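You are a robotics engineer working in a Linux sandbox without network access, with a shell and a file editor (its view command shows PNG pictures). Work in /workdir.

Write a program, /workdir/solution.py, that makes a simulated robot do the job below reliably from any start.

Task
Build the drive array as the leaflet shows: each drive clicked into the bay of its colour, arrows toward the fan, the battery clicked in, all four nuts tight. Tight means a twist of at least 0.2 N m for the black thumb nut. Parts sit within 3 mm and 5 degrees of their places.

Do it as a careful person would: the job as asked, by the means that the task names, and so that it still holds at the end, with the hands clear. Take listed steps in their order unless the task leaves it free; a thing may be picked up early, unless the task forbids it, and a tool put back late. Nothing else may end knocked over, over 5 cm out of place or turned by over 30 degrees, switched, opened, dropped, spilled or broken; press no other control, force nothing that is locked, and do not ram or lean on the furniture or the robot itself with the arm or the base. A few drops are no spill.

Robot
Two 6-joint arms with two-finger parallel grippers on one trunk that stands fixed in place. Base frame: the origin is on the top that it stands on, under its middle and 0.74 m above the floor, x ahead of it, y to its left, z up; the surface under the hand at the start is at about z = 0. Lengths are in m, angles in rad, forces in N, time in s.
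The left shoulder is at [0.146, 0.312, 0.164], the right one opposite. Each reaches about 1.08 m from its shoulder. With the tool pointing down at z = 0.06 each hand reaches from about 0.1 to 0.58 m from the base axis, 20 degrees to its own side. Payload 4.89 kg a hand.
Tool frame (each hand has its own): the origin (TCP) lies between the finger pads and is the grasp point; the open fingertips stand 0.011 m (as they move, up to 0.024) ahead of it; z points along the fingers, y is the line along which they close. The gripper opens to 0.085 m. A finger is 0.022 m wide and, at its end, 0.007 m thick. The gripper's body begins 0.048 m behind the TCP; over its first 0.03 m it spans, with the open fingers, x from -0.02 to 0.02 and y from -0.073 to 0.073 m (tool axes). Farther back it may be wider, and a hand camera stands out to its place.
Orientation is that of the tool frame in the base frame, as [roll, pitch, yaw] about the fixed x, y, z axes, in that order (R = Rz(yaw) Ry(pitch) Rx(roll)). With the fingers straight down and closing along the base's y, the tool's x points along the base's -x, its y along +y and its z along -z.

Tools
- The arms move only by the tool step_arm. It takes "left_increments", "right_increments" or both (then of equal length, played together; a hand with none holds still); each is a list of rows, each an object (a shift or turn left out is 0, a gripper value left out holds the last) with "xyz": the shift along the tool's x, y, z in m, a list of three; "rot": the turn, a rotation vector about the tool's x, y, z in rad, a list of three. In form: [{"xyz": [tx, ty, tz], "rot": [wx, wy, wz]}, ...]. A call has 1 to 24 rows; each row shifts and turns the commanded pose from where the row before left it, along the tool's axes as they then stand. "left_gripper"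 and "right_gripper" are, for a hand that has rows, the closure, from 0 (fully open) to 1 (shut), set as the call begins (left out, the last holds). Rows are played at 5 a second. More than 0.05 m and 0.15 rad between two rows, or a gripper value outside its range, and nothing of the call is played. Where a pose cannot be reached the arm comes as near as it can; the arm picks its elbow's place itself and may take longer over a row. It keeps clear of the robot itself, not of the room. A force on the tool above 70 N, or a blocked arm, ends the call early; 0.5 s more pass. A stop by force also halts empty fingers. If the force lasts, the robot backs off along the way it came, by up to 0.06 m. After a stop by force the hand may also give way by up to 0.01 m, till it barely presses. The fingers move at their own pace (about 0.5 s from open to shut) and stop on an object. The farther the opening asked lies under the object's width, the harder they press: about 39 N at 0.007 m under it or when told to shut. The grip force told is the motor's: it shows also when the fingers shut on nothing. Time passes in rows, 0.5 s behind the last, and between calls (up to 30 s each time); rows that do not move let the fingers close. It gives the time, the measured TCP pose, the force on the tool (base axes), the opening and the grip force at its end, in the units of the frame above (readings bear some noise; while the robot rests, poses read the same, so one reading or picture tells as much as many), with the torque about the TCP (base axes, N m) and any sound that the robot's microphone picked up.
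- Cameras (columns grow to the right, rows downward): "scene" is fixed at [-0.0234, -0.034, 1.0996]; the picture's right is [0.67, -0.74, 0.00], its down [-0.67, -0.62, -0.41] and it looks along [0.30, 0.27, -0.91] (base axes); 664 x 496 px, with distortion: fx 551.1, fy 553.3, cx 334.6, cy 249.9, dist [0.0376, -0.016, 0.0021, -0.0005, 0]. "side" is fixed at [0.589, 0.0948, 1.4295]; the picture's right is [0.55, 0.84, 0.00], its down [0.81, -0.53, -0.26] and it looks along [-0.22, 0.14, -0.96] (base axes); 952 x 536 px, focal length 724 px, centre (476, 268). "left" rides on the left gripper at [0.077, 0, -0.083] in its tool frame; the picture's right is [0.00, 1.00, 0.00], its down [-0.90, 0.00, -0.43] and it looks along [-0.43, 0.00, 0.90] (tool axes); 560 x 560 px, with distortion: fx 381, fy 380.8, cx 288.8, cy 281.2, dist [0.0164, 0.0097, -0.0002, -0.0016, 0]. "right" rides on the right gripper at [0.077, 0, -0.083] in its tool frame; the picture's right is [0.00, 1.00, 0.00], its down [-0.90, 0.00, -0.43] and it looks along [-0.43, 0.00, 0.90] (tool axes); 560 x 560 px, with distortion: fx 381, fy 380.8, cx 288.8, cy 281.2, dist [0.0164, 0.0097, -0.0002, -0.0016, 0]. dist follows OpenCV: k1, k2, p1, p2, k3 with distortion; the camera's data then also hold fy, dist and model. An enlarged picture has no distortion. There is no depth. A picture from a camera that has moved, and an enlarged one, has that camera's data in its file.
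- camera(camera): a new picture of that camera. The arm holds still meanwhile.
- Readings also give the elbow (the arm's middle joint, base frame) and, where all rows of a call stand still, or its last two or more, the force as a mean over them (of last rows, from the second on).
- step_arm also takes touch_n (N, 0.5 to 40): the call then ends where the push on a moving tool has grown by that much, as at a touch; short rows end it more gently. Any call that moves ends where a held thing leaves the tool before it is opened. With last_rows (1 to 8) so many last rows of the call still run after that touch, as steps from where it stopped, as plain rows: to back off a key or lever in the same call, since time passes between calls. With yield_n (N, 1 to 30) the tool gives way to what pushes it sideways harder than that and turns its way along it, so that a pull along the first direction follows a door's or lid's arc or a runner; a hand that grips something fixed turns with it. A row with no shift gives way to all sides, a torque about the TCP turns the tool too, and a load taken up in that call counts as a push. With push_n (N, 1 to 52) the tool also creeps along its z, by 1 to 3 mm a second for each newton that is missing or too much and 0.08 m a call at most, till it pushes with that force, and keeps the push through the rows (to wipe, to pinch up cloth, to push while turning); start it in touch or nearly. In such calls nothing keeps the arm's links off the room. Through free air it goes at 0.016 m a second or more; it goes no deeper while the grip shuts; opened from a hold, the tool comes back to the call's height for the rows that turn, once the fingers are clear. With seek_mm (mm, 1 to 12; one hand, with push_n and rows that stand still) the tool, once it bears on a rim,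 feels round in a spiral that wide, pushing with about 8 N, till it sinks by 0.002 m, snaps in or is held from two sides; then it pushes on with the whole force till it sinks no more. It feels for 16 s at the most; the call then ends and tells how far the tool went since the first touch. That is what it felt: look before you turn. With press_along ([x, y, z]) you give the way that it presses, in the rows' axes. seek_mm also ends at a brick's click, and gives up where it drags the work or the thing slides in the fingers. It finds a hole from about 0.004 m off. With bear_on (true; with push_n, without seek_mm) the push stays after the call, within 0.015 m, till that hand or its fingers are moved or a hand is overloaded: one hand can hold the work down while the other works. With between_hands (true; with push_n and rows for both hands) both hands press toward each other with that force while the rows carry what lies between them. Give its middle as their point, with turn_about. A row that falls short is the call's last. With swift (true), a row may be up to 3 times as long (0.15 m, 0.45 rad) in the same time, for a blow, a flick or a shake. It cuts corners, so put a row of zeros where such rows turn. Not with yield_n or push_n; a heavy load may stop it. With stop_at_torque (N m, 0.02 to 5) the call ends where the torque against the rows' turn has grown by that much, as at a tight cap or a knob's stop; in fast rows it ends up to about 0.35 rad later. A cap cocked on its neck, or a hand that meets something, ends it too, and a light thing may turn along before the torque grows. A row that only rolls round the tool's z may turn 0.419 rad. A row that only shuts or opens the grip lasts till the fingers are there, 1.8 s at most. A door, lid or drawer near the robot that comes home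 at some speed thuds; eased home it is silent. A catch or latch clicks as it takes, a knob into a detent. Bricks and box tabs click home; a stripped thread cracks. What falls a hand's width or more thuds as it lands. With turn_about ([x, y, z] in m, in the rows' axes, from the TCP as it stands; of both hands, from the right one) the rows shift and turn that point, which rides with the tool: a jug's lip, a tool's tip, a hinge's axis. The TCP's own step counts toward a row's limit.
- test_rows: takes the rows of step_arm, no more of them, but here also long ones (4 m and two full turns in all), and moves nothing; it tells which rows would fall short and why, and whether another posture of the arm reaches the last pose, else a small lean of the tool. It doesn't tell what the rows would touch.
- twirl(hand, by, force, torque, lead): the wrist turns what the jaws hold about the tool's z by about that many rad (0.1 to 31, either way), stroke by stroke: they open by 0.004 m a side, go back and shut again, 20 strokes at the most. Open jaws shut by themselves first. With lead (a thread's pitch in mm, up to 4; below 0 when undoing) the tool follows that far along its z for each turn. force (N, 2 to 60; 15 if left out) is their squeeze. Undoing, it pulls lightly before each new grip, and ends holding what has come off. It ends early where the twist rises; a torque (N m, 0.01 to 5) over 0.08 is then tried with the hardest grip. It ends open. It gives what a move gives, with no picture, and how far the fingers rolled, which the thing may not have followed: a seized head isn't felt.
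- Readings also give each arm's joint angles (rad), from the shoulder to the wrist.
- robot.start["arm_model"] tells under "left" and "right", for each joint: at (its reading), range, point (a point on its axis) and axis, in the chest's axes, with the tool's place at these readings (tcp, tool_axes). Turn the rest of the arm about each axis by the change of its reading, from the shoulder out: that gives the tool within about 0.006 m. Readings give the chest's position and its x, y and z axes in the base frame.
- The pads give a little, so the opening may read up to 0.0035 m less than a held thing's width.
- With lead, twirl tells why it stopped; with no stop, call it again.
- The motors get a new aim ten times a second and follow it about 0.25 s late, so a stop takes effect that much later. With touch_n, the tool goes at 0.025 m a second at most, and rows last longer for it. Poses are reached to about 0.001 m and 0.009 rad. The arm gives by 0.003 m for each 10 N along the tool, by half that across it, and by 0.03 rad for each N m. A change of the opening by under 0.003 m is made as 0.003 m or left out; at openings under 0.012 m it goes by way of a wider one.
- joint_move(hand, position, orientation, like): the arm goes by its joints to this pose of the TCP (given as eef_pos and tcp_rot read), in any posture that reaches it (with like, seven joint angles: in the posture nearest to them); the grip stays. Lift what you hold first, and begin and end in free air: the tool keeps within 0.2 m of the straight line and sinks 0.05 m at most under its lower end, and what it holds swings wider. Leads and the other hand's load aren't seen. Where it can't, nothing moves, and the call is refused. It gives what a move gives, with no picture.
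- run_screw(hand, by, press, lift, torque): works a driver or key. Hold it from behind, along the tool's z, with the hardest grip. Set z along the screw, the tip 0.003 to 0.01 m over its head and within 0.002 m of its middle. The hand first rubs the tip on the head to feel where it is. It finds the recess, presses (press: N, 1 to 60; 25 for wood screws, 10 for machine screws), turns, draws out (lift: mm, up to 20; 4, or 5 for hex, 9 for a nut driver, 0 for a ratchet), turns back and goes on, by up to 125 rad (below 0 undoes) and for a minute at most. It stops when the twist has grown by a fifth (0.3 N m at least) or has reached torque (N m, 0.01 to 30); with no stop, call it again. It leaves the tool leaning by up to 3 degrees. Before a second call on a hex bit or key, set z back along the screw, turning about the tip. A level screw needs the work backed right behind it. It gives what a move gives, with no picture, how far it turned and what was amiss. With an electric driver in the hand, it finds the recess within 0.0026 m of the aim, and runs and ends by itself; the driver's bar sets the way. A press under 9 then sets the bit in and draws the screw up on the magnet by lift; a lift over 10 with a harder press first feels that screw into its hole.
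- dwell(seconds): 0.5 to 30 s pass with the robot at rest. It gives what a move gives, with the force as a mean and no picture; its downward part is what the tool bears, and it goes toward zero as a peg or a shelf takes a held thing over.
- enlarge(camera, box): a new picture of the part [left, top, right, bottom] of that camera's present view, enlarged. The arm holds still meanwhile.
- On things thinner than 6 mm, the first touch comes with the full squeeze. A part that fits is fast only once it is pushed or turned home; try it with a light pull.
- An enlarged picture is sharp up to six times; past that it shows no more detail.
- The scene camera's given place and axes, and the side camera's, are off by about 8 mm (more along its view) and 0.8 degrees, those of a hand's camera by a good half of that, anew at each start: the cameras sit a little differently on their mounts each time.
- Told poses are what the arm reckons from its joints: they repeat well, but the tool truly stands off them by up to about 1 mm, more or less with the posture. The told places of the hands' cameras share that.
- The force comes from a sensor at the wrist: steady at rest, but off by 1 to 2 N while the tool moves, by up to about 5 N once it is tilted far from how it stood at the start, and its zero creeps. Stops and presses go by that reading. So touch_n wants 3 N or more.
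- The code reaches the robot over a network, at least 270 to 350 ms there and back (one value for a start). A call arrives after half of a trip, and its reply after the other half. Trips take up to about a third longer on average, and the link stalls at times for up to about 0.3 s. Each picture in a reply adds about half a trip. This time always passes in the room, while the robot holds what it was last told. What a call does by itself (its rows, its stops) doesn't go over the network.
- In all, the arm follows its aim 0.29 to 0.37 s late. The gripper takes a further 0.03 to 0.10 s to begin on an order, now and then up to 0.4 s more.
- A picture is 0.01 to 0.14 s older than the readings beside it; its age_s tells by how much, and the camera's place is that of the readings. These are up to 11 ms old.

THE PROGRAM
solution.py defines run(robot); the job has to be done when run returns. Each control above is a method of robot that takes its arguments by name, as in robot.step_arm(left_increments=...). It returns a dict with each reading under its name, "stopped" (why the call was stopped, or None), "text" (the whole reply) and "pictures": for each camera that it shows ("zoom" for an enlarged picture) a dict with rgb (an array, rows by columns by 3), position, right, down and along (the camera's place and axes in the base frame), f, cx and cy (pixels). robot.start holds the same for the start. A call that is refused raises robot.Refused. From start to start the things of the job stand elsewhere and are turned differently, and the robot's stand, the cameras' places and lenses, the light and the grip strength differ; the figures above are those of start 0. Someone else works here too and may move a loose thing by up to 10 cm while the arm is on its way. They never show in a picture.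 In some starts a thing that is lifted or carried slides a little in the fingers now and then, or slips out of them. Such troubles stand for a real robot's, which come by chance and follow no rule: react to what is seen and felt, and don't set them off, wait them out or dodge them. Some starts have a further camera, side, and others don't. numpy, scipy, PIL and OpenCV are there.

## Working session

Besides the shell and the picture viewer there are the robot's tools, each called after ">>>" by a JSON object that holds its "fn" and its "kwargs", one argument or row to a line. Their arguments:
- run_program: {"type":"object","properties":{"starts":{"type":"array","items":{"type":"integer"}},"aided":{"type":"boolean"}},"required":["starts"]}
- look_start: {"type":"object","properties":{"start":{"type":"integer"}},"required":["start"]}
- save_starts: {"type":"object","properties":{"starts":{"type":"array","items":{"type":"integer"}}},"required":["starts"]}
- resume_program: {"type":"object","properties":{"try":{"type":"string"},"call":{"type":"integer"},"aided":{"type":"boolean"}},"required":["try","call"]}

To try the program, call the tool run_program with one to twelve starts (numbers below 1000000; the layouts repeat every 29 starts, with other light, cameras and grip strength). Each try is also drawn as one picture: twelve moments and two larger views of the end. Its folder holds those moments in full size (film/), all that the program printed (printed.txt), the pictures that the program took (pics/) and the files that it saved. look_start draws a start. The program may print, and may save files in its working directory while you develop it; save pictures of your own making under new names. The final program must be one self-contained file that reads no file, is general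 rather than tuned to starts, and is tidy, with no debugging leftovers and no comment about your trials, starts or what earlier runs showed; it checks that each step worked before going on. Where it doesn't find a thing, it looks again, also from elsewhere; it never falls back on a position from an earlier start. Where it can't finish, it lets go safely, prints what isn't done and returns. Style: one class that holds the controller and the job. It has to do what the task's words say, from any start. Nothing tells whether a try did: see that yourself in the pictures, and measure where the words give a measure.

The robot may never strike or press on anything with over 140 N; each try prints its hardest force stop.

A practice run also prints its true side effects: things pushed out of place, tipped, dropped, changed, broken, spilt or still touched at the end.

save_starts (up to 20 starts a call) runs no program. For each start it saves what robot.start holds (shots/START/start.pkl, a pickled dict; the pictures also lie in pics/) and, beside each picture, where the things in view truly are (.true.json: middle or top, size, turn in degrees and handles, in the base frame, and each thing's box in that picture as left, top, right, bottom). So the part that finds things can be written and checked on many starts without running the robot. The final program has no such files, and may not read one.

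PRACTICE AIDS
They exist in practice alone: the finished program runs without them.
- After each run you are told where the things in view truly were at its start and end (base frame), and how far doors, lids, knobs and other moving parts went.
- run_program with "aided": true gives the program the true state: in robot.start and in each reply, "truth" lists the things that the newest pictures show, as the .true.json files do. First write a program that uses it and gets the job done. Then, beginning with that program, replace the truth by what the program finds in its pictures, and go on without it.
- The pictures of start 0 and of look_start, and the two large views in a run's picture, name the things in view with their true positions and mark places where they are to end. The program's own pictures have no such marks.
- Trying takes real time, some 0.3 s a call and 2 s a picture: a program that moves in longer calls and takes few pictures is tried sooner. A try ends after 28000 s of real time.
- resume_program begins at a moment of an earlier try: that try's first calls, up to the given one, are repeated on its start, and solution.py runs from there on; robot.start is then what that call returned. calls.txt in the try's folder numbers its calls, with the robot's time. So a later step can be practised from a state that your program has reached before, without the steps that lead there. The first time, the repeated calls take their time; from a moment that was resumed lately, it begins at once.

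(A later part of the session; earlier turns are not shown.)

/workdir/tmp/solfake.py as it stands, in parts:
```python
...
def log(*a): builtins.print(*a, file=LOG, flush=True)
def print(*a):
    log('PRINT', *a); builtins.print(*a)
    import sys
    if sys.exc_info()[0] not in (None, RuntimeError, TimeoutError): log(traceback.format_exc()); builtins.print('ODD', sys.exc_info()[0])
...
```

>>> {"fn": "run_program", "kwargs": {
  "starts": [232,233,234,239,241,242,243,244,245,246,247,248]
}}

```text
start 232: the program ran to its end; ended at 1885 s after 626 calls; force stops 0; side effects: none; picture: runs/027_start232/film.png
truly, at the start (base frame, m): black fan cassette middle [0.425, 0.045, 0.058], turned -90.0 degrees; white dust filter middle [0.425, -0.015, 0.062], turned -90.0 degrees; silver top plate middle [0.428, 0.24, 0.029], turned -90.0 degrees; silver sleeve middle [0.245, 0.05, 0.052], turned -90.0 degrees; silver sleeve middle [0.245, -0.005, 0.052], turned -90.0 degrees; silver sleeve middle [0.31, 0.05, 0.052], turned -90.0 degrees; silver sleeve middle [0.31, -0.005, 0.052], turned -90.0 degrees; red drive middle [0.29, 0.5, 0.061], turned -90.0 degrees; yellow drive middle [0.29, 0.42, 0.061], turned -90.0 degrees; green drive middle [0.29, 0.54, 0.061], turned -90.0 degrees; blue drive middle [0.29, 0.46, 0.061], turned -90.0 degrees; orange battery middle [0.388, 0.476, 0.045], turned -105.0 degrees; black thumb nut middle [0.074, 0.229, 0.008], turned 36.0 degrees; black thumb nut middle [0.359, -0.11, 0.01], turned -76.0 degrees; black thumb nut middle [0.137, -0.002, 0.008], turned 38.0 degrees; black thumb nut middle [0.458, -0.124, 0.015], turned -165.0 degrees
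truly, at the end (base frame, m): black fan cassette middle [0.276, 0.177, 0.068], turned -90.0 degrees; white dust filter middle [0.276, 0.142, 0.072], turned -90.0 degrees; silver top plate middle [0.276, 0.241, 0.151], turned -90.0 degrees; silver sleeve middle [0.226, 0.119, 0.088], turned -91.0 degrees; silver sleeve middle [0.326, 0.363, 0.088], turned -21.0 degrees; silver sleeve middle [0.226, 0.363, 0.088], turned -23.0 degrees; silver sleeve middle [0.326, 0.118, 0.088], turned -69.0 degrees; yellow drive middle [0.276, 0.282, 0.071], turned -90.0 degrees; orange battery middle [0.277, 0.351, 0.055], turned -90.0 degrees; black thumb nut middle [0.227, 0.363, 0.143], turned 21.0 degrees; black thumb nut middle [0.327, 0.362, 0.143], turned -6.0 degrees; black thumb nut middle [0.226, 0.119, 0.143], turned 31.0 degrees; black thumb nut middle [0.326, 0.118, 0.143], turned 80.0 degrees; drive chassis middle [0.276, 0.241, 0.078], turned -90.0 degrees; drive parts board middle [0.35, 0.24, 0.013], turned -90.0 degrees; drive array leaflet middle [0.618, 0.419, 0.133], turned -91.0 degrees
The drive array is built.

start 233: the program ran to its end; ended at 1623 s after 543 calls; force stops 0; side effects: none; picture: runs/027_start233/film.png
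truly, at the start (base frame, m): black fan cassette middle [0.375, -0.105, 0.058], turned -90.0 degrees; white dust filter middle [0.375, -0.165, 0.062], turned -90.0 degrees; silver top plate middle [0.378, 0.09, 0.029], turned -90.0 degrees; silver sleeve middle [0.195, -0.1, 0.052], turned -90.0 degrees; silver sleeve middle [0.195, -0.155, 0.052], turned -90.0 degrees; silver sleeve middle [0.26, -0.1, 0.052], turned -90.0 degrees; silver sleeve middle [0.26, -0.155, 0.052], turned -90.0 degrees; red drive middle [0.24, 0.35, 0.061], turned -90.0 degrees; yellow drive middle [0.24, 0.27, 0.061], turned -90.0 degrees; green drive middle [0.24, 0.39, 0.061], turned -90.0 degrees; blue drive middle [0.24, 0.31, 0.061], turned -90.0 degrees; orange battery middle [0.349, 0.346, 0.045], turned 162.0 degrees; black thumb nut middle [0.098, -0.119, 0.008], turned -149.0 degrees; black thumb nut middle [0.423, -0.229, 0.017], turned 136.0 degrees; black thumb nut middle [0.241, -0.228, 0.017], turned -116.0 degrees; black thumb nut middle [0.303, -0.238, 0.017], turned -73.0 degrees
truly, at the end (base frame, m): black fan cassette middle [0.226, 0.026, 0.068], turned -90.0 degrees; white dust filter middle [0.226, -0.009, 0.072], turned -90.0 degrees; silver top plate middle [0.226, 0.09, 0.151], turned -90.0 degrees; silver sleeve middle [0.176, -0.032, 0.088], turned -93.0 degrees; silver sleeve middle [0.177, 0.212, 0.088], turned -43.0 degrees; silver sleeve middle [0.276, -0.033, 0.088], turned -68.0 degrees; silver sleeve middle [0.277, 0.212, 0.088], turned -69.0 degrees; red drive middle [0.227, 0.164, 0.071], turned -90.0 degrees; yellow drive middle [0.227, 0.131, 0.071], turned -90.0 degrees; green drive middle [0.227, 0.098, 0.071], turned -90.0 degrees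; blue drive middle [0.227, 0.065, 0.071], turned -90.0 degrees; orange battery middle [0.227, 0.2, 0.055], turned 90.0 degrees; black thumb nut middle [0.277, 0.212, 0.143], turned 179.0 degrees; black thumb nut middle [0.177, 0.212, 0.143], turned 172.0 degrees; black thumb nut middle [0.277, -0.032, 0.143], turned -119.0 degrees; black thumb nut middle [0.177, -0.032, 0.143], turned -54.0 degrees
The drive array is built.

start 234: the program ran to its end; ended at 1612 s after 537 calls; force stops 0; side effects: none; picture: runs/027_start234/film.png
truly, at the start (base frame, m): black fan cassette middle [0.375, -0.105, 0.058], turned -90.0 degrees; white dust filter middle [0.375, -0.165, 0.062], turned -90.0 degrees; silver top plate middle [0.378, 0.09, 0.029], turned -90.0 degrees; silver sleeve middle [0.195, -0.1, 0.052], turned -90.0 degrees; silver sleeve middle [0.195, -0.155, 0.052], turned -90.0 degrees; silver sleeve middle [0.26, -0.1, 0.052], turned -90.0 degrees; silver sleeve middle [0.26, -0.155, 0.052], turned -90.0 degrees; red drive middle [0.24, 0.35, 0.061], turned -90.0 degrees; yellow drive middle [0.24, 0.27, 0.061], turned -90.0 degrees; green drive middle [0.24, 0.39, 0.061], turned -90.0 degrees; blue drive middle [0.24, 0.31, 0.061], turned -90.0 degrees; orange battery middle [0.323, 0.326, 0.045], turned 71.0 degrees; black thumb nut middle [0.298, -0.111, 0.017], turned -88.0 degrees; black thumb nut middle [0.025, -0.171, 0.008], turned 66.0 degrees; black thumb nut middle [0.253, -0.235, 0.017], turned 26.0 degrees; black thumb nut middle [0.382, -0.27, 0.01], turned 173.0 degrees
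truly, at the end (base frame, m): black fan cassette middle [0.226, 0.025, 0.068], turned -90.0 degrees; white dust filter middle [0.226, -0.009, 0.072], turned -90.0 degrees; silver top plate middle [0.226, 0.09, 0.151], turned -90.0 degrees; silver sleeve middle [0.275, -0.033, 0.088], turned -93.0 degrees; silver sleeve middle [0.176, 0.211, 0.088], turned -50.0 degrees; silver sleeve middle [0.276, 0.211, 0.088], turned -68.0 degrees; silver sleeve middle [0.175, -0.033, 0.088], turned -66.0 degrees; red drive middle [0.226, 0.164, 0.071], turned -90.0 degrees; yellow drive middle [0.226, 0.131, 0.071], turned -90.0 degrees; green drive middle [0.226, 0.098, 0.071], turned -90.0 degrees; blue drive middle [0.226, 0.065, 0.071], turned -90.0 degrees; orange battery middle [0.226, 0.2, 0.055], turned 90.0 degrees; black thumb nut middle [0.176, 0.212, 0.143], turned -59.0 degrees; black thumb nut middle [0.176, -0.032, 0.143], turned 57.0 degrees; black thumb nut middle [0.276, -0.033, 0.143], turned 38.0 degrees; black thumb nut middle [0.276, 0.211, 0.143], turned -175.0 degrees
plate: it slipped out of the fingers
The drive array is built.

start 239: the program ran to its end; ended at 1644 s after 530 calls; force stops 0; side effects: none; picture: runs/027_start239/film.png
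truly, at the start (base frame, m): black fan cassette middle [0.375, -0.105, 0.058], turned -90.0 degrees; white dust filter middle [0.375, -0.165, 0.062], turned -90.0 degrees; silver top plate middle [0.378, 0.09, 0.029], turned -90.0 degrees; silver sleeve middle [0.195, -0.1, 0.052], turned -90.0 degrees; silver sleeve middle [0.195, -0.155, 0.052], turned -90.0 degrees; silver sleeve middle [0.26, -0.1, 0.052], turned -90.0 degrees; silver sleeve middle [0.26, -0.155, 0.052], turned -90.0 degrees; red drive middle [0.24, 0.35, 0.061], turned -90.0 degrees; yellow drive middle [0.24, 0.27, 0.061], turned -90.0 degrees; green drive middle [0.24, 0.39, 0.061], turned -90.0 degrees; blue drive middle [0.24, 0.31, 0.061], turned -90.0 degrees; orange battery middle [0.392, 0.348, 0.045], turned 47.0 degrees; black thumb nut middle [0.366, -0.205, 0.017], turned -159.0 degrees; black thumb nut middle [0.09, -0.048, 0.008], turned 95.0 degrees; black thumb nut middle [0.161, -0.27, 0.01], turned 84.0 degrees; black thumb nut middle [0.143, -0.221, 0.01], turned 153.0 degrees
truly, at the end (base frame, m): black fan cassette middle [0.227, 0.027, 0.068], turned -90.0 degrees; white dust filter middle [0.227, -0.008, 0.072], turned -90.0 degrees; silver top plate middle [0.226, 0.091, 0.151], turned -90.0 degrees; silver sleeve middle [0.177, 0.213, 0.088], turned -68.0 degrees; silver sleeve middle [0.277, 0.213, 0.088], turned -66.0 degrees; silver sleeve middle [0.277, -0.031, 0.088], turned -69.0 degrees; silver sleeve middle [0.177, -0.031, 0.088], turned -68.0 degrees; red drive middle [0.227, 0.165, 0.071], turned -90.0 degrees; yellow drive middle [0.227, 0.132, 0.071], turned -90.0 degrees; green drive middle [0.227, 0.099, 0.071], turned -90.0 degrees; blue drive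 middle [0.227, 0.066, 0.071], turned -90.0 degrees; black thumb nut middle [0.176, -0.031, 0.143], turned 169.0 degrees; black thumb nut middle [0.276, -0.031, 0.143], turned 37.0 degrees; black thumb nut middle [0.277, 0.213, 0.143], turned 94.0 degrees; black thumb nut middle [0.177, 0.213, 0.143], turned 154.0 degrees; drive chassis middle [0.227, 0.091, 0.078], turned -90.0 degrees
The drive array is built.

start 241: the program ran to its end; ended at 1746 s after 565 calls; force stops 0; side effects: none; picture: runs/027_start241/film.png
truly, at the start (base frame, m): black fan cassette middle [0.303, -0.1, 0.058], turned -7.0 degrees; white dust filter middle [0.375, -0.165, 0.062], turned -90.0 degrees; silver top plate middle [0.378, 0.09, 0.029], turned -90.0 degrees; silver sleeve middle [0.195, -0.1, 0.052], turned -90.0 degrees; silver sleeve middle [0.195, -0.155, 0.052], turned -90.0 degrees; silver sleeve middle [0.26, -0.1, 0.052], turned -90.0 degrees; silver sleeve middle [0.26, -0.155, 0.052], turned -90.0 degrees; red drive middle [0.24, 0.35, 0.061], turned -90.0 degrees; yellow drive middle [0.24, 0.27, 0.061], turned -90.0 degrees; green drive middle [0.24, 0.39, 0.061], turned -90.0 degrees; blue drive middle [0.24, 0.31, 0.061], turned -90.0 degrees; orange battery middle [0.396, 0.29, 0.045], turned 161.0 degrees; black thumb nut middle [0.098, -0.223, 0.008], turned -139.0 degrees; black thumb nut middle [0.274, -0.235, 0.017], turned 148.0 degrees; black thumb nut middle [0.374, -0.265, 0.013], turned -177.0 degrees; black thumb nut middle [0.197, -0.242, 0.017], turned 10.0 degrees
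truly, at the end (base frame, m): black fan cassette middle [0.227, 0.026, 0.068], turned -90.0 degrees; white dust filter middle [0.227, -0.009, 0.072], turned -90.0 degrees; silver top plate middle [0.226, 0.09, 0.151], turned -90.0 degrees; silver sleeve middle [0.276, 0.212, 0.088], turned -68.0 degrees; silver sleeve middle [0.176, 0.211, 0.088], turned -67.0 degrees; silver sleeve middle [0.177, -0.032, 0.088], turned -66.0 degrees; silver sleeve middle [0.277, -0.032, 0.088], turned -68.0 degrees; red drive middle [0.226, 0.164, 0.071], turned -90.0 degrees; yellow drive middle [0.226, 0.131, 0.071], turned -90.0 degrees; green drive middle [0.226, 0.098, 0.071], turned -90.0 degrees; blue drive middle [0.226, 0.065, 0.071], turned -90.0 degrees; orange battery middle [0.226, 0.2, 0.055], turned 90.0 degrees; black thumb nut middle [0.276, 0.212, 0.143], turned -106.0 degrees; black thumb nut middle [0.277, -0.032, 0.143], turned 152.0 degrees; black thumb nut middle [0.176, 0.212, 0.143], turned -27.0 degrees; black thumb nut middle [0.177, -0.032, 0.143], turned -8.0 degrees
nut: it slipped out of the fingers
The drive array is built.

start 242: the program ran to its end; ended at 1623 s after 559 calls; force stops 0; side effects: none; picture: runs/027_start242/film.png
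truly, at the start (base frame, m): black fan cassette middle [0.425, 0.045, 0.058], turned -90.0 degrees; white dust filter middle [0.425, -0.015, 0.062], turned -90.0 degrees; silver top plate middle [0.428, 0.24, 0.029], turned -90.0 degrees; silver sleeve middle [0.245, 0.05, 0.052], turned -90.0 degrees; silver sleeve middle [0.245, -0.005, 0.052], turned -90.0 degrees; silver sleeve middle [0.31, 0.05, 0.052], turned -90.0 degrees; silver sleeve middle [0.31, -0.005, 0.052], turned -90.0 degrees; red drive middle [0.29, 0.5, 0.061], turned -90.0 degrees; yellow drive middle [0.29, 0.42, 0.061], turned -90.0 degrees; green drive middle [0.29, 0.54, 0.061], turned -90.0 degrees; blue drive middle [0.29, 0.46, 0.061], turned -90.0 degrees; orange battery middle [0.493, 0.484, 0.045], turned 173.0 degrees; black thumb nut middle [0.294, -0.112, 0.01], turned 36.0 degrees; black thumb nut middle [0.097, -0.029, 0.008], turned 120.0 degrees; black thumb nut middle [0.227, -0.115, 0.008], turned -120.0 degrees; black thumb nut middle [0.097, 0.105, 0.008], turned 122.0 degrees
truly, at the end (base frame, m): black fan cassette middle [0.278, 0.175, 0.068], turned -90.0 degrees; white dust filter middle [0.278, 0.141, 0.072], turned -90.0 degrees; silver top plate middle [0.277, 0.239, 0.151], turned -90.0 degrees; silver sleeve middle [0.327, 0.118, 0.088], turned -88.0 degrees; silver sleeve middle [0.328, 0.361, 0.088], turned -24.0 degrees; silver sleeve middle [0.227, 0.361, 0.088], turned -67.0 degrees; silver sleeve middle [0.227, 0.118, 0.088], turned -86.0 degrees; red drive middle [0.277, 0.314, 0.071], turned -90.0 degrees; yellow drive middle [0.277, 0.281, 0.071], turned -90.0 degrees; green drive middle [0.277, 0.248, 0.071], turned -90.0 degrees; blue drive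 middle [0.277, 0.215, 0.071], turned -90.0 degrees; orange battery middle [0.277, 0.35, 0.055], turned -90.0 degrees; black thumb nut middle [0.327, 0.362, 0.143], turned 33.0 degrees; black thumb nut middle [0.227, 0.362, 0.143], turned 122.0 degrees; black thumb nut middle [0.227, 0.118, 0.143], turned -144.0 degrees; black thumb nut middle [0.327, 0.118, 0.143], turned 62.0 degrees
plate: the fingers met something on their way down
The drive array is built.

start 243: the program ran to its end; ended at 1789 s after 583 calls; force stops 0; side effects: none; picture: runs/027_start243/film.png
truly, at the start (base frame, m): black fan cassette middle [0.375, -0.105, 0.058], turned -90.0 degrees; white dust filter middle [0.375, -0.165, 0.062], turned -90.0 degrees; silver top plate middle [0.378, 0.09, 0.029], turned -90.0 degrees; silver sleeve middle [0.195, -0.1, 0.052], turned -90.0 degrees; silver sleeve middle [0.195, -0.155, 0.052], turned -90.0 degrees; silver sleeve middle [0.26, -0.1, 0.052], turned -90.0 degrees; silver sleeve middle [0.26, -0.155, 0.052], turned -90.0 degrees; red drive middle [0.24, 0.35, 0.061], turned -90.0 degrees; yellow drive middle [0.24, 0.27, 0.061], turned -90.0 degrees; green drive middle [0.24, 0.39, 0.061], turned -90.0 degrees; blue drive middle [0.24, 0.31, 0.061], turned -90.0 degrees; orange battery middle [0.414, 0.283, 0.045], turned 113.0 degrees; black thumb nut middle [0.08, -0.053, 0.008], turned 27.0 degrees; black thumb nut middle [0.018, -0.197, 0.008], turned -112.0 degrees; black thumb nut middle [0.071, -0.196, 0.008], turned -73.0 degrees; black thumb nut middle [0.367, -0.27, 0.012], turned 100.0 degrees
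truly, at the end (base frame, m): black fan cassette middle [0.226, 0.027, 0.068], turned -90.0 degrees; white dust filter middle [0.226, -0.008, 0.072], turned -90.0 degrees; silver top plate middle [0.226, 0.091, 0.151], turned -90.0 degrees; silver sleeve middle [0.176, -0.031, 0.088], turned -89.0 degrees; silver sleeve middle [0.174, 0.213, 0.088], turned -42.0 degrees; silver sleeve middle [0.277, -0.031, 0.088], turned -67.0 degrees; silver sleeve middle [0.275, 0.214, 0.088], turned -53.0 degrees; red drive middle [0.225, 0.165, 0.071], turned -90.0 degrees; yellow drive middle [0.225, 0.132, 0.071], turned -90.0 degrees; green drive middle [0.226, 0.099, 0.071], turned -90.0 degrees; blue drive middle [0.226, 0.066, 0.071], turned -90.0 degrees; orange battery middle [0.225, 0.201, 0.055], turned 90.0 degrees; black thumb nut middle [0.175, 0.213, 0.143], turned -11.0 degrees; black thumb nut middle [0.276, -0.031, 0.143], turned -135.0 degrees; black thumb nut middle [0.275, 0.213, 0.143], turned 144.0 degrees; black thumb nut middle [0.176, -0.031, 0.143], turned 34.0 degrees
The drive array is built.

start 244: the program ran to its end; ended at 1722 s after 548 calls; force stops 0; side effects: none; picture: runs/027_start244/film.png
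truly, at the start (base frame, m): black fan cassette middle [0.375, -0.105, 0.058], turned -90.0 degrees; white dust filter middle [0.375, -0.165, 0.062], turned -90.0 degrees; silver top plate middle [0.378, 0.09, 0.029], turned -90.0 degrees; silver sleeve middle [0.195, -0.1, 0.052], turned -90.0 degrees; silver sleeve middle [0.195, -0.155, 0.052], turned -90.0 degrees; silver sleeve middle [0.26, -0.1, 0.052], turned -90.0 degrees; silver sleeve middle [0.26, -0.155, 0.052], turned -90.0 degrees; red drive middle [0.24, 0.35, 0.061], turned -90.0 degrees; yellow drive middle [0.24, 0.27, 0.061], turned -90.0 degrees; green drive middle [0.24, 0.39, 0.061], turned -90.0 degrees; blue drive middle [0.24, 0.31, 0.061], turned -90.0 degrees; orange battery middle [0.417, 0.293, 0.045], turned 162.0 degrees; black thumb nut middle [0.076, -0.111, 0.008], turned 2.0 degrees; black thumb nut middle [0.324, -0.27, 0.01], turned 73.0 degrees; black thumb nut middle [0.053, -0.213, 0.008], turned 18.0 degrees; black thumb nut middle [0.381, -0.246, 0.017], turned 93.0 degrees
truly, at the end (base frame, m): black fan cassette middle [0.225, 0.026, 0.068], turned -90.0 degrees; white dust filter middle [0.225, -0.009, 0.072], turned -90.0 degrees; silver top plate middle [0.226, 0.09, 0.151], turned -91.0 degrees; silver sleeve middle [0.277, 0.211, 0.088], turned -66.0 degrees; silver sleeve middle [0.176, 0.212, 0.088], turned -43.0 degrees; silver sleeve middle [0.275, -0.032, 0.088], turned -71.0 degrees; silver sleeve middle [0.174, -0.031, 0.088], turned -71.0 degrees; red drive middle [0.226, 0.164, 0.071], turned -90.0 degrees; yellow drive middle [0.226, 0.131, 0.071], turned -91.0 degrees; green drive middle [0.226, 0.098, 0.071], turned -90.0 degrees; blue drive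 middle [0.225, 0.065, 0.071], turned -90.0 degrees; orange battery middle [0.226, 0.2, 0.055], turned 90.0 degrees; black thumb nut middle [0.277, 0.212, 0.143], turned -40.0 degrees; black thumb nut middle [0.177, 0.213, 0.143], turned 81.0 degrees; black thumb nut middle [0.175, -0.031, 0.143], turned -13.0 degrees; black thumb nut middle [0.275, -0.032, 0.143], turned 88.0 degrees
nut: it is not where it was
The drive array is built.

start 245: the program ran to its end; ended at 1690 s after 542 calls; force stops 0; side effects: none; picture: runs/027_start245/film.png
truly, at the start (base frame, m): black fan cassette middle [0.375, -0.105, 0.058], turned -90.0 degrees; white dust filter middle [0.375, -0.165, 0.062], turned -90.0 degrees; silver top plate middle [0.378, 0.09, 0.029], turned -90.0 degrees; silver sleeve middle [0.195, -0.1, 0.052], turned -90.0 degrees; silver sleeve middle [0.195, -0.155, 0.052], turned -90.0 degrees; silver sleeve middle [0.26, -0.1, 0.052], turned -90.0 degrees; silver sleeve middle [0.26, -0.155, 0.052], turned -90.0 degrees; red drive middle [0.24, 0.35, 0.061], turned -90.0 degrees; yellow drive middle [0.24, 0.27, 0.061], turned -90.0 degrees; green drive middle [0.24, 0.39, 0.061], turned -90.0 degrees; blue drive middle [0.24, 0.31, 0.061], turned -90.0 degrees; orange battery middle [0.324, 0.367, 0.045], turned 175.0 degrees; black thumb nut middle [0.145, -0.214, 0.01], turned 114.0 degrees; black thumb nut middle [0.037, -0.205, 0.008], turned -90.0 degrees; black thumb nut middle [0.286, -0.249, 0.017], turned 38.0 degrees; black thumb nut middle [0.353, -0.268, 0.01], turned 87.0 degrees
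truly, at the end (base frame, m): black fan cassette middle [0.227, 0.027, 0.068], turned -90.0 degrees; white dust filter middle [0.227, -0.009, 0.072], turned -90.0 degrees; silver top plate middle [0.228, 0.091, 0.151], turned -90.0 degrees; silver sleeve middle [0.177, -0.032, 0.088], turned -112.0 degrees; silver sleeve middle [0.178, 0.213, 0.088], turned -45.0 degrees; silver sleeve middle [0.277, -0.031, 0.088], turned -67.0 degrees; silver sleeve middle [0.278, 0.213, 0.088], turned -49.0 degrees; red drive middle [0.228, 0.164, 0.071], turned -90.0 degrees; yellow drive middle [0.227, 0.131, 0.071], turned -90.0 degrees; green drive middle [0.227, 0.098, 0.071], turned -90.0 degrees; blue drive middle [0.227, 0.065, 0.071], turned -90.0 degrees; orange battery middle [0.228, 0.2, 0.055], turned 89.0 degrees; black thumb nut middle [0.178, 0.213, 0.143], turned 132.0 degrees; black thumb nut middle [0.277, -0.032, 0.143], turned -111.0 degrees; black thumb nut middle [0.278, 0.212, 0.143], turned 43.0 degrees; black thumb nut middle [0.177, -0.031, 0.143], turned 71.0 degrees
red: it slipped out of the fingers
The drive array is built.

start 246: the program ran to its end; ended at 1660 s after 550 calls; force stops 0; side effects: none; picture: runs/027_start246/film.png
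truly, at the start (base frame, m): black fan cassette middle [0.425, -0.005, 0.058], turned -90.0 degrees; white dust filter middle [0.425, -0.065, 0.062], turned -90.0 degrees; silver top plate middle [0.428, 0.19, 0.029], turned -90.0 degrees; silver sleeve middle [0.245, 0.0, 0.052], turned -90.0 degrees; silver sleeve middle [0.245, -0.055, 0.052], turned -90.0 degrees; silver sleeve middle [0.31, 0.0, 0.052], turned -90.0 degrees; silver sleeve middle [0.31, -0.055, 0.052], turned -90.0 degrees; red drive middle [0.29, 0.45, 0.061], turned -90.0 degrees; yellow drive middle [0.29, 0.37, 0.061], turned -90.0 degrees; green drive middle [0.29, 0.49, 0.061], turned -90.0 degrees; blue drive middle [0.29, 0.41, 0.061], turned -90.0 degrees; orange battery middle [0.468, 0.376, 0.045], turned -102.0 degrees; black thumb nut middle [0.119, -0.064, 0.008], turned -35.0 degrees; black thumb nut middle [0.159, -0.13, 0.008], turned -52.0 degrees; black thumb nut middle [0.182, -0.007, 0.008], turned 120.0 degrees; black thumb nut middle [0.448, -0.16, 0.012], turned 96.0 degrees
truly, at the end (base frame, m): black fan cassette middle [0.276, 0.126, 0.068], turned -90.0 degrees; white dust filter middle [0.275, 0.091, 0.072], turned -91.0 degrees; silver top plate middle [0.276, 0.19, 0.151], turned -90.0 degrees; silver sleeve middle [0.225, 0.068, 0.088], turned -87.0 degrees; silver sleeve middle [0.325, 0.068, 0.088], turned -67.0 degrees; silver sleeve middle [0.327, 0.312, 0.088], turned -42.0 degrees; silver sleeve middle [0.227, 0.312, 0.088], turned -41.0 degrees; red drive middle [0.277, 0.264, 0.071], turned -91.0 degrees; yellow drive middle [0.277, 0.231, 0.071], turned -90.0 degrees; green drive middle [0.276, 0.198, 0.071], turned -90.0 degrees; blue drive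 middle [0.276, 0.165, 0.071], turned -90.0 degrees; orange battery middle [0.277, 0.3, 0.055], turned -90.0 degrees; black thumb nut middle [0.325, 0.068, 0.143], turned -32.0 degrees; black thumb nut middle [0.225, 0.069, 0.143], turned -53.0 degrees; black thumb nut middle [0.327, 0.312, 0.143], turned 155.0 degrees; black thumb nut middle [0.227, 0.313, 0.143], turned 152.0 degrees
The drive array is built.

start 247: the program ran to its end; ended at 1857 s after 615 calls; force stops 0; side effects: none; picture: runs/027_start247/film.png
truly, at the start (base frame, m): black fan cassette middle [0.375, -0.055, 0.058], turned -90.0 degrees; white dust filter middle [0.375, -0.115, 0.062], turned -90.0 degrees; silver top plate middle [0.378, 0.14, 0.029], turned -90.0 degrees; silver sleeve middle [0.195, -0.05, 0.052], turned -90.0 degrees; silver sleeve middle [0.195, -0.105, 0.052], turned -90.0 degrees; silver sleeve middle [0.26, -0.05, 0.052], turned -90.0 degrees; silver sleeve middle [0.26, -0.105, 0.052], turned -90.0 degrees; red drive middle [0.24, 0.4, 0.061], turned -90.0 degrees; yellow drive middle [0.24, 0.32, 0.061], turned -90.0 degrees; green drive middle [0.24, 0.44, 0.061], turned -90.0 degrees; blue drive middle [0.24, 0.36, 0.061], turned -90.0 degrees; orange battery middle [0.36, 0.332, 0.045], turned -93.0 degrees; black thumb nut middle [0.327, -0.175, 0.017], turned -167.0 degrees; black thumb nut middle [0.394, -0.182, 0.017], turned -34.0 degrees; black thumb nut middle [0.104, -0.094, 0.008], turned -98.0 degrees; black thumb nut middle [0.13, -0.092, 0.015], turned -73.0 degrees
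truly, at the end (base frame, m): black fan cassette middle [0.227, 0.076, 0.068], turned -90.0 degrees; white dust filter middle [0.227, 0.041, 0.072], turned -90.0 degrees; silver top plate middle [0.227, 0.14, 0.151], turned -90.0 degrees; silver sleeve middle [0.277, 0.261, 0.088], turned -66.0 degrees; silver sleeve middle [0.177, 0.262, 0.088], turned -54.0 degrees; silver sleeve middle [0.277, 0.018, 0.088], turned -71.0 degrees; silver sleeve middle [0.177, 0.018, 0.088], turned -66.0 degrees; red drive middle [0.227, 0.214, 0.071], turned -90.0 degrees; yellow drive middle [0.227, 0.181, 0.071], turned -90.0 degrees; green drive middle [0.227, 0.148, 0.071], turned -90.0 degrees; blue drive middle [0.227, 0.115, 0.071], turned -90.0 degrees; orange battery middle [0.227, 0.25, 0.055], turned 90.0 degrees; black thumb nut middle [0.277, 0.018, 0.143], turned -179.0 degrees; black thumb nut middle [0.177, 0.018, 0.143], turned -28.0 degrees; black thumb nut middle [0.277, 0.262, 0.143], turned -93.0 degrees; black thumb nut middle [0.177, 0.262, 0.143], turned -49.0 degrees
The drive array is built.

start 248: the program ran to its end; ended at 1748 s after 573 calls; force stops 0; side effects: none; picture: runs/027_start248/film.png
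truly, at the start (base frame, m): black fan cassette middle [0.375, -0.105, 0.058], turned -90.0 degrees; white dust filter middle [0.375, -0.165, 0.062], turned -90.0 degrees; silver top plate middle [0.378, 0.09, 0.029], turned -90.0 degrees; silver sleeve middle [0.195, -0.1, 0.052], turned -90.0 degrees; silver sleeve middle [0.195, -0.155, 0.052], turned -90.0 degrees; silver sleeve middle [0.26, -0.1, 0.052], turned -90.0 degrees; silver sleeve middle [0.26, -0.155, 0.052], turned -90.0 degrees; red drive middle [0.24, 0.35, 0.061], turned -90.0 degrees; yellow drive middle [0.24, 0.27, 0.061], turned -90.0 degrees; green drive middle [0.24, 0.39, 0.061], turned -90.0 degrees; blue drive middle [0.24, 0.31, 0.061], turned -90.0 degrees; orange battery middle [0.359, 0.339, 0.045], turned 95.0 degrees; black thumb nut middle [0.035, -0.181, 0.008], turned 142.0 degrees; black thumb nut middle [0.171, -0.208, 0.017], turned 175.0 degrees; black thumb nut middle [0.117, -0.171, 0.008], turned 2.0 degrees; black thumb nut middle [0.134, -0.048, 0.008], turned 84.0 degrees
truly, at the end (base frame, m): black fan cassette middle [0.227, 0.027, 0.068], turned -90.0 degrees; white dust filter middle [0.228, -0.008, 0.072], turned -90.0 degrees; silver top plate middle [0.228, 0.091, 0.151], turned -90.0 degrees; silver sleeve middle [0.276, 0.212, 0.088], turned -67.0 degrees; silver sleeve middle [0.176, 0.213, 0.088], turned -48.0 degrees; silver sleeve middle [0.277, -0.031, 0.088], turned -67.0 degrees; silver sleeve middle [0.177, -0.032, 0.088], turned -67.0 degrees; red drive middle [0.227, 0.165, 0.071], turned -90.0 degrees; yellow drive middle [0.227, 0.132, 0.071], turned -90.0 degrees; green drive middle [0.227, 0.099, 0.071], turned -90.0 degrees; blue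 drive middle [0.227, 0.066, 0.071], turned -90.0 degrees; orange battery middle [0.227, 0.201, 0.055], turned 90.0 degrees; black thumb nut middle [0.177, -0.031, 0.143], turned 144.0 degrees; black thumb nut middle [0.277, 0.213, 0.143], turned -179.0 degrees; black thumb nut middle [0.277, -0.031, 0.143], turned -8.0 degrees; black thumb nut middle [0.177, 0.213, 0.143], turned 108.0 degrees
The drive array is built.
```

```bash
cd /workdir
cat > t51.py <<'E'
import re,glob,sys
import numpy as np
for run in sys.argv[1:]:
  for d in sorted(glob.glob(f'runs/{run}_start*')):
    L=open(d+'/log.txt').read().split('\n')
    kind=None; inh=None; goal=None; out=[]
    for i,l in enumerate(L):
        m=re.match(r'===== install (\w+)',l)
        if m: kind=m.group(1)
        m=re.match(r'INHAND \[(\S+) (\S+) (\S+)\]',l)
        if m: inh=float(m.group(3))
        m=re.match(r'GOAL \[(\S+) (\S+) (\S+)\]',l)
        if m: goal=float(m.group(3))
        m=re.match(r'(\d+) (step|twir) (\w) (\d+)s \[(\S+) (\S+) (\S+)\]',l)
        if m and kind=='nut' and 'touch_n=4' in l:
            z=float(m.group(7)); m2=re.match(r'INHAND \[(\S+) (\S+) (\S+)\]',L[i+3]); sc=L[i+2].split()[3]
            s='%.1f>%.1f(%s)'%(z-inh-goal,z-float(m2.group(3))-goal,sc)
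            if 'seek' in L[i+4]:
                m3=re.match(r'(\d+) (step|twir) (\w) (\d+)s \[(\S+) (\S+) (\S+)\]',L[i+4])
                s+=' seek%ds %.1f'%(int(m3.group(4))-int(m.group(4)),float(m3.group(7))-z)
            out.append(s)
    print(d[-3:],' | '.join(out))
E
python t51.py 027
```

```text
232 5.8>6.3(0.84) | 6.8>6.9(0.84) | 6.8>6.5(0.83) | 10.3>10.6(0.83) seek6s -3.1
233 6.4>6.7(0.87) | 7.5>7.5(0.81) | 7.2>7.3(0.81) | 6.9>8.0(0.76)
234 7.2>8.7(0.82) seek6s -0.2 | 7.7>7.0(0.80) | 6.5>6.8(0.87) | 6.8>6.3(0.83)
239 6.9>7.1(0.81) | 6.3>5.9(0.82) | 6.6>6.7(0.83) | 6.3>7.4(0.81)
241 6.9>6.9(0.88) | 7.0>6.5(0.82) | 6.8>6.6(0.86) | 7.0>7.1(0.85)
242 7.8>8.5(0.84) | 8.4>8.4(0.82) | 12.3>12.9(0.78) seek6s -6.0 | 8.6>8.5(0.80) seek5s -0.2
243 12.7>13.7(0.82) seek8s -5.0 | 5.2>6.0(0.85) | 5.9>7.1(0.84) | 6.1>6.0(0.85)
244 7.7>8.3(0.81) | 7.6>7.8(0.84) | 8.6>8.6(0.80) seek6s -0.2 | 6.5>6.7(0.85)
245 9.7>9.7(0.83) seek7s -2.3 | 6.3>6.9(0.83) | 5.8>7.1(0.84) | 6.4>6.1(0.85)
246 6.0>7.3(0.81) | 6.3>7.2(0.83) | 6.8>7.0(0.82) | 6.6>7.0(0.85)
247 7.3>7.0(0.84) | 12.1>12.1(0.83) seek5s -4.8 | 12.3>12.0(0.84) seek5s -4.5 | 12.4>12.9(0.81) seek18s -5.3
248 7.5>7.3(0.87) | 12.2>12.9(0.84) seek5s -4.9 | 7.6>7.7(0.83) | 7.1>7.1(0.84)
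```

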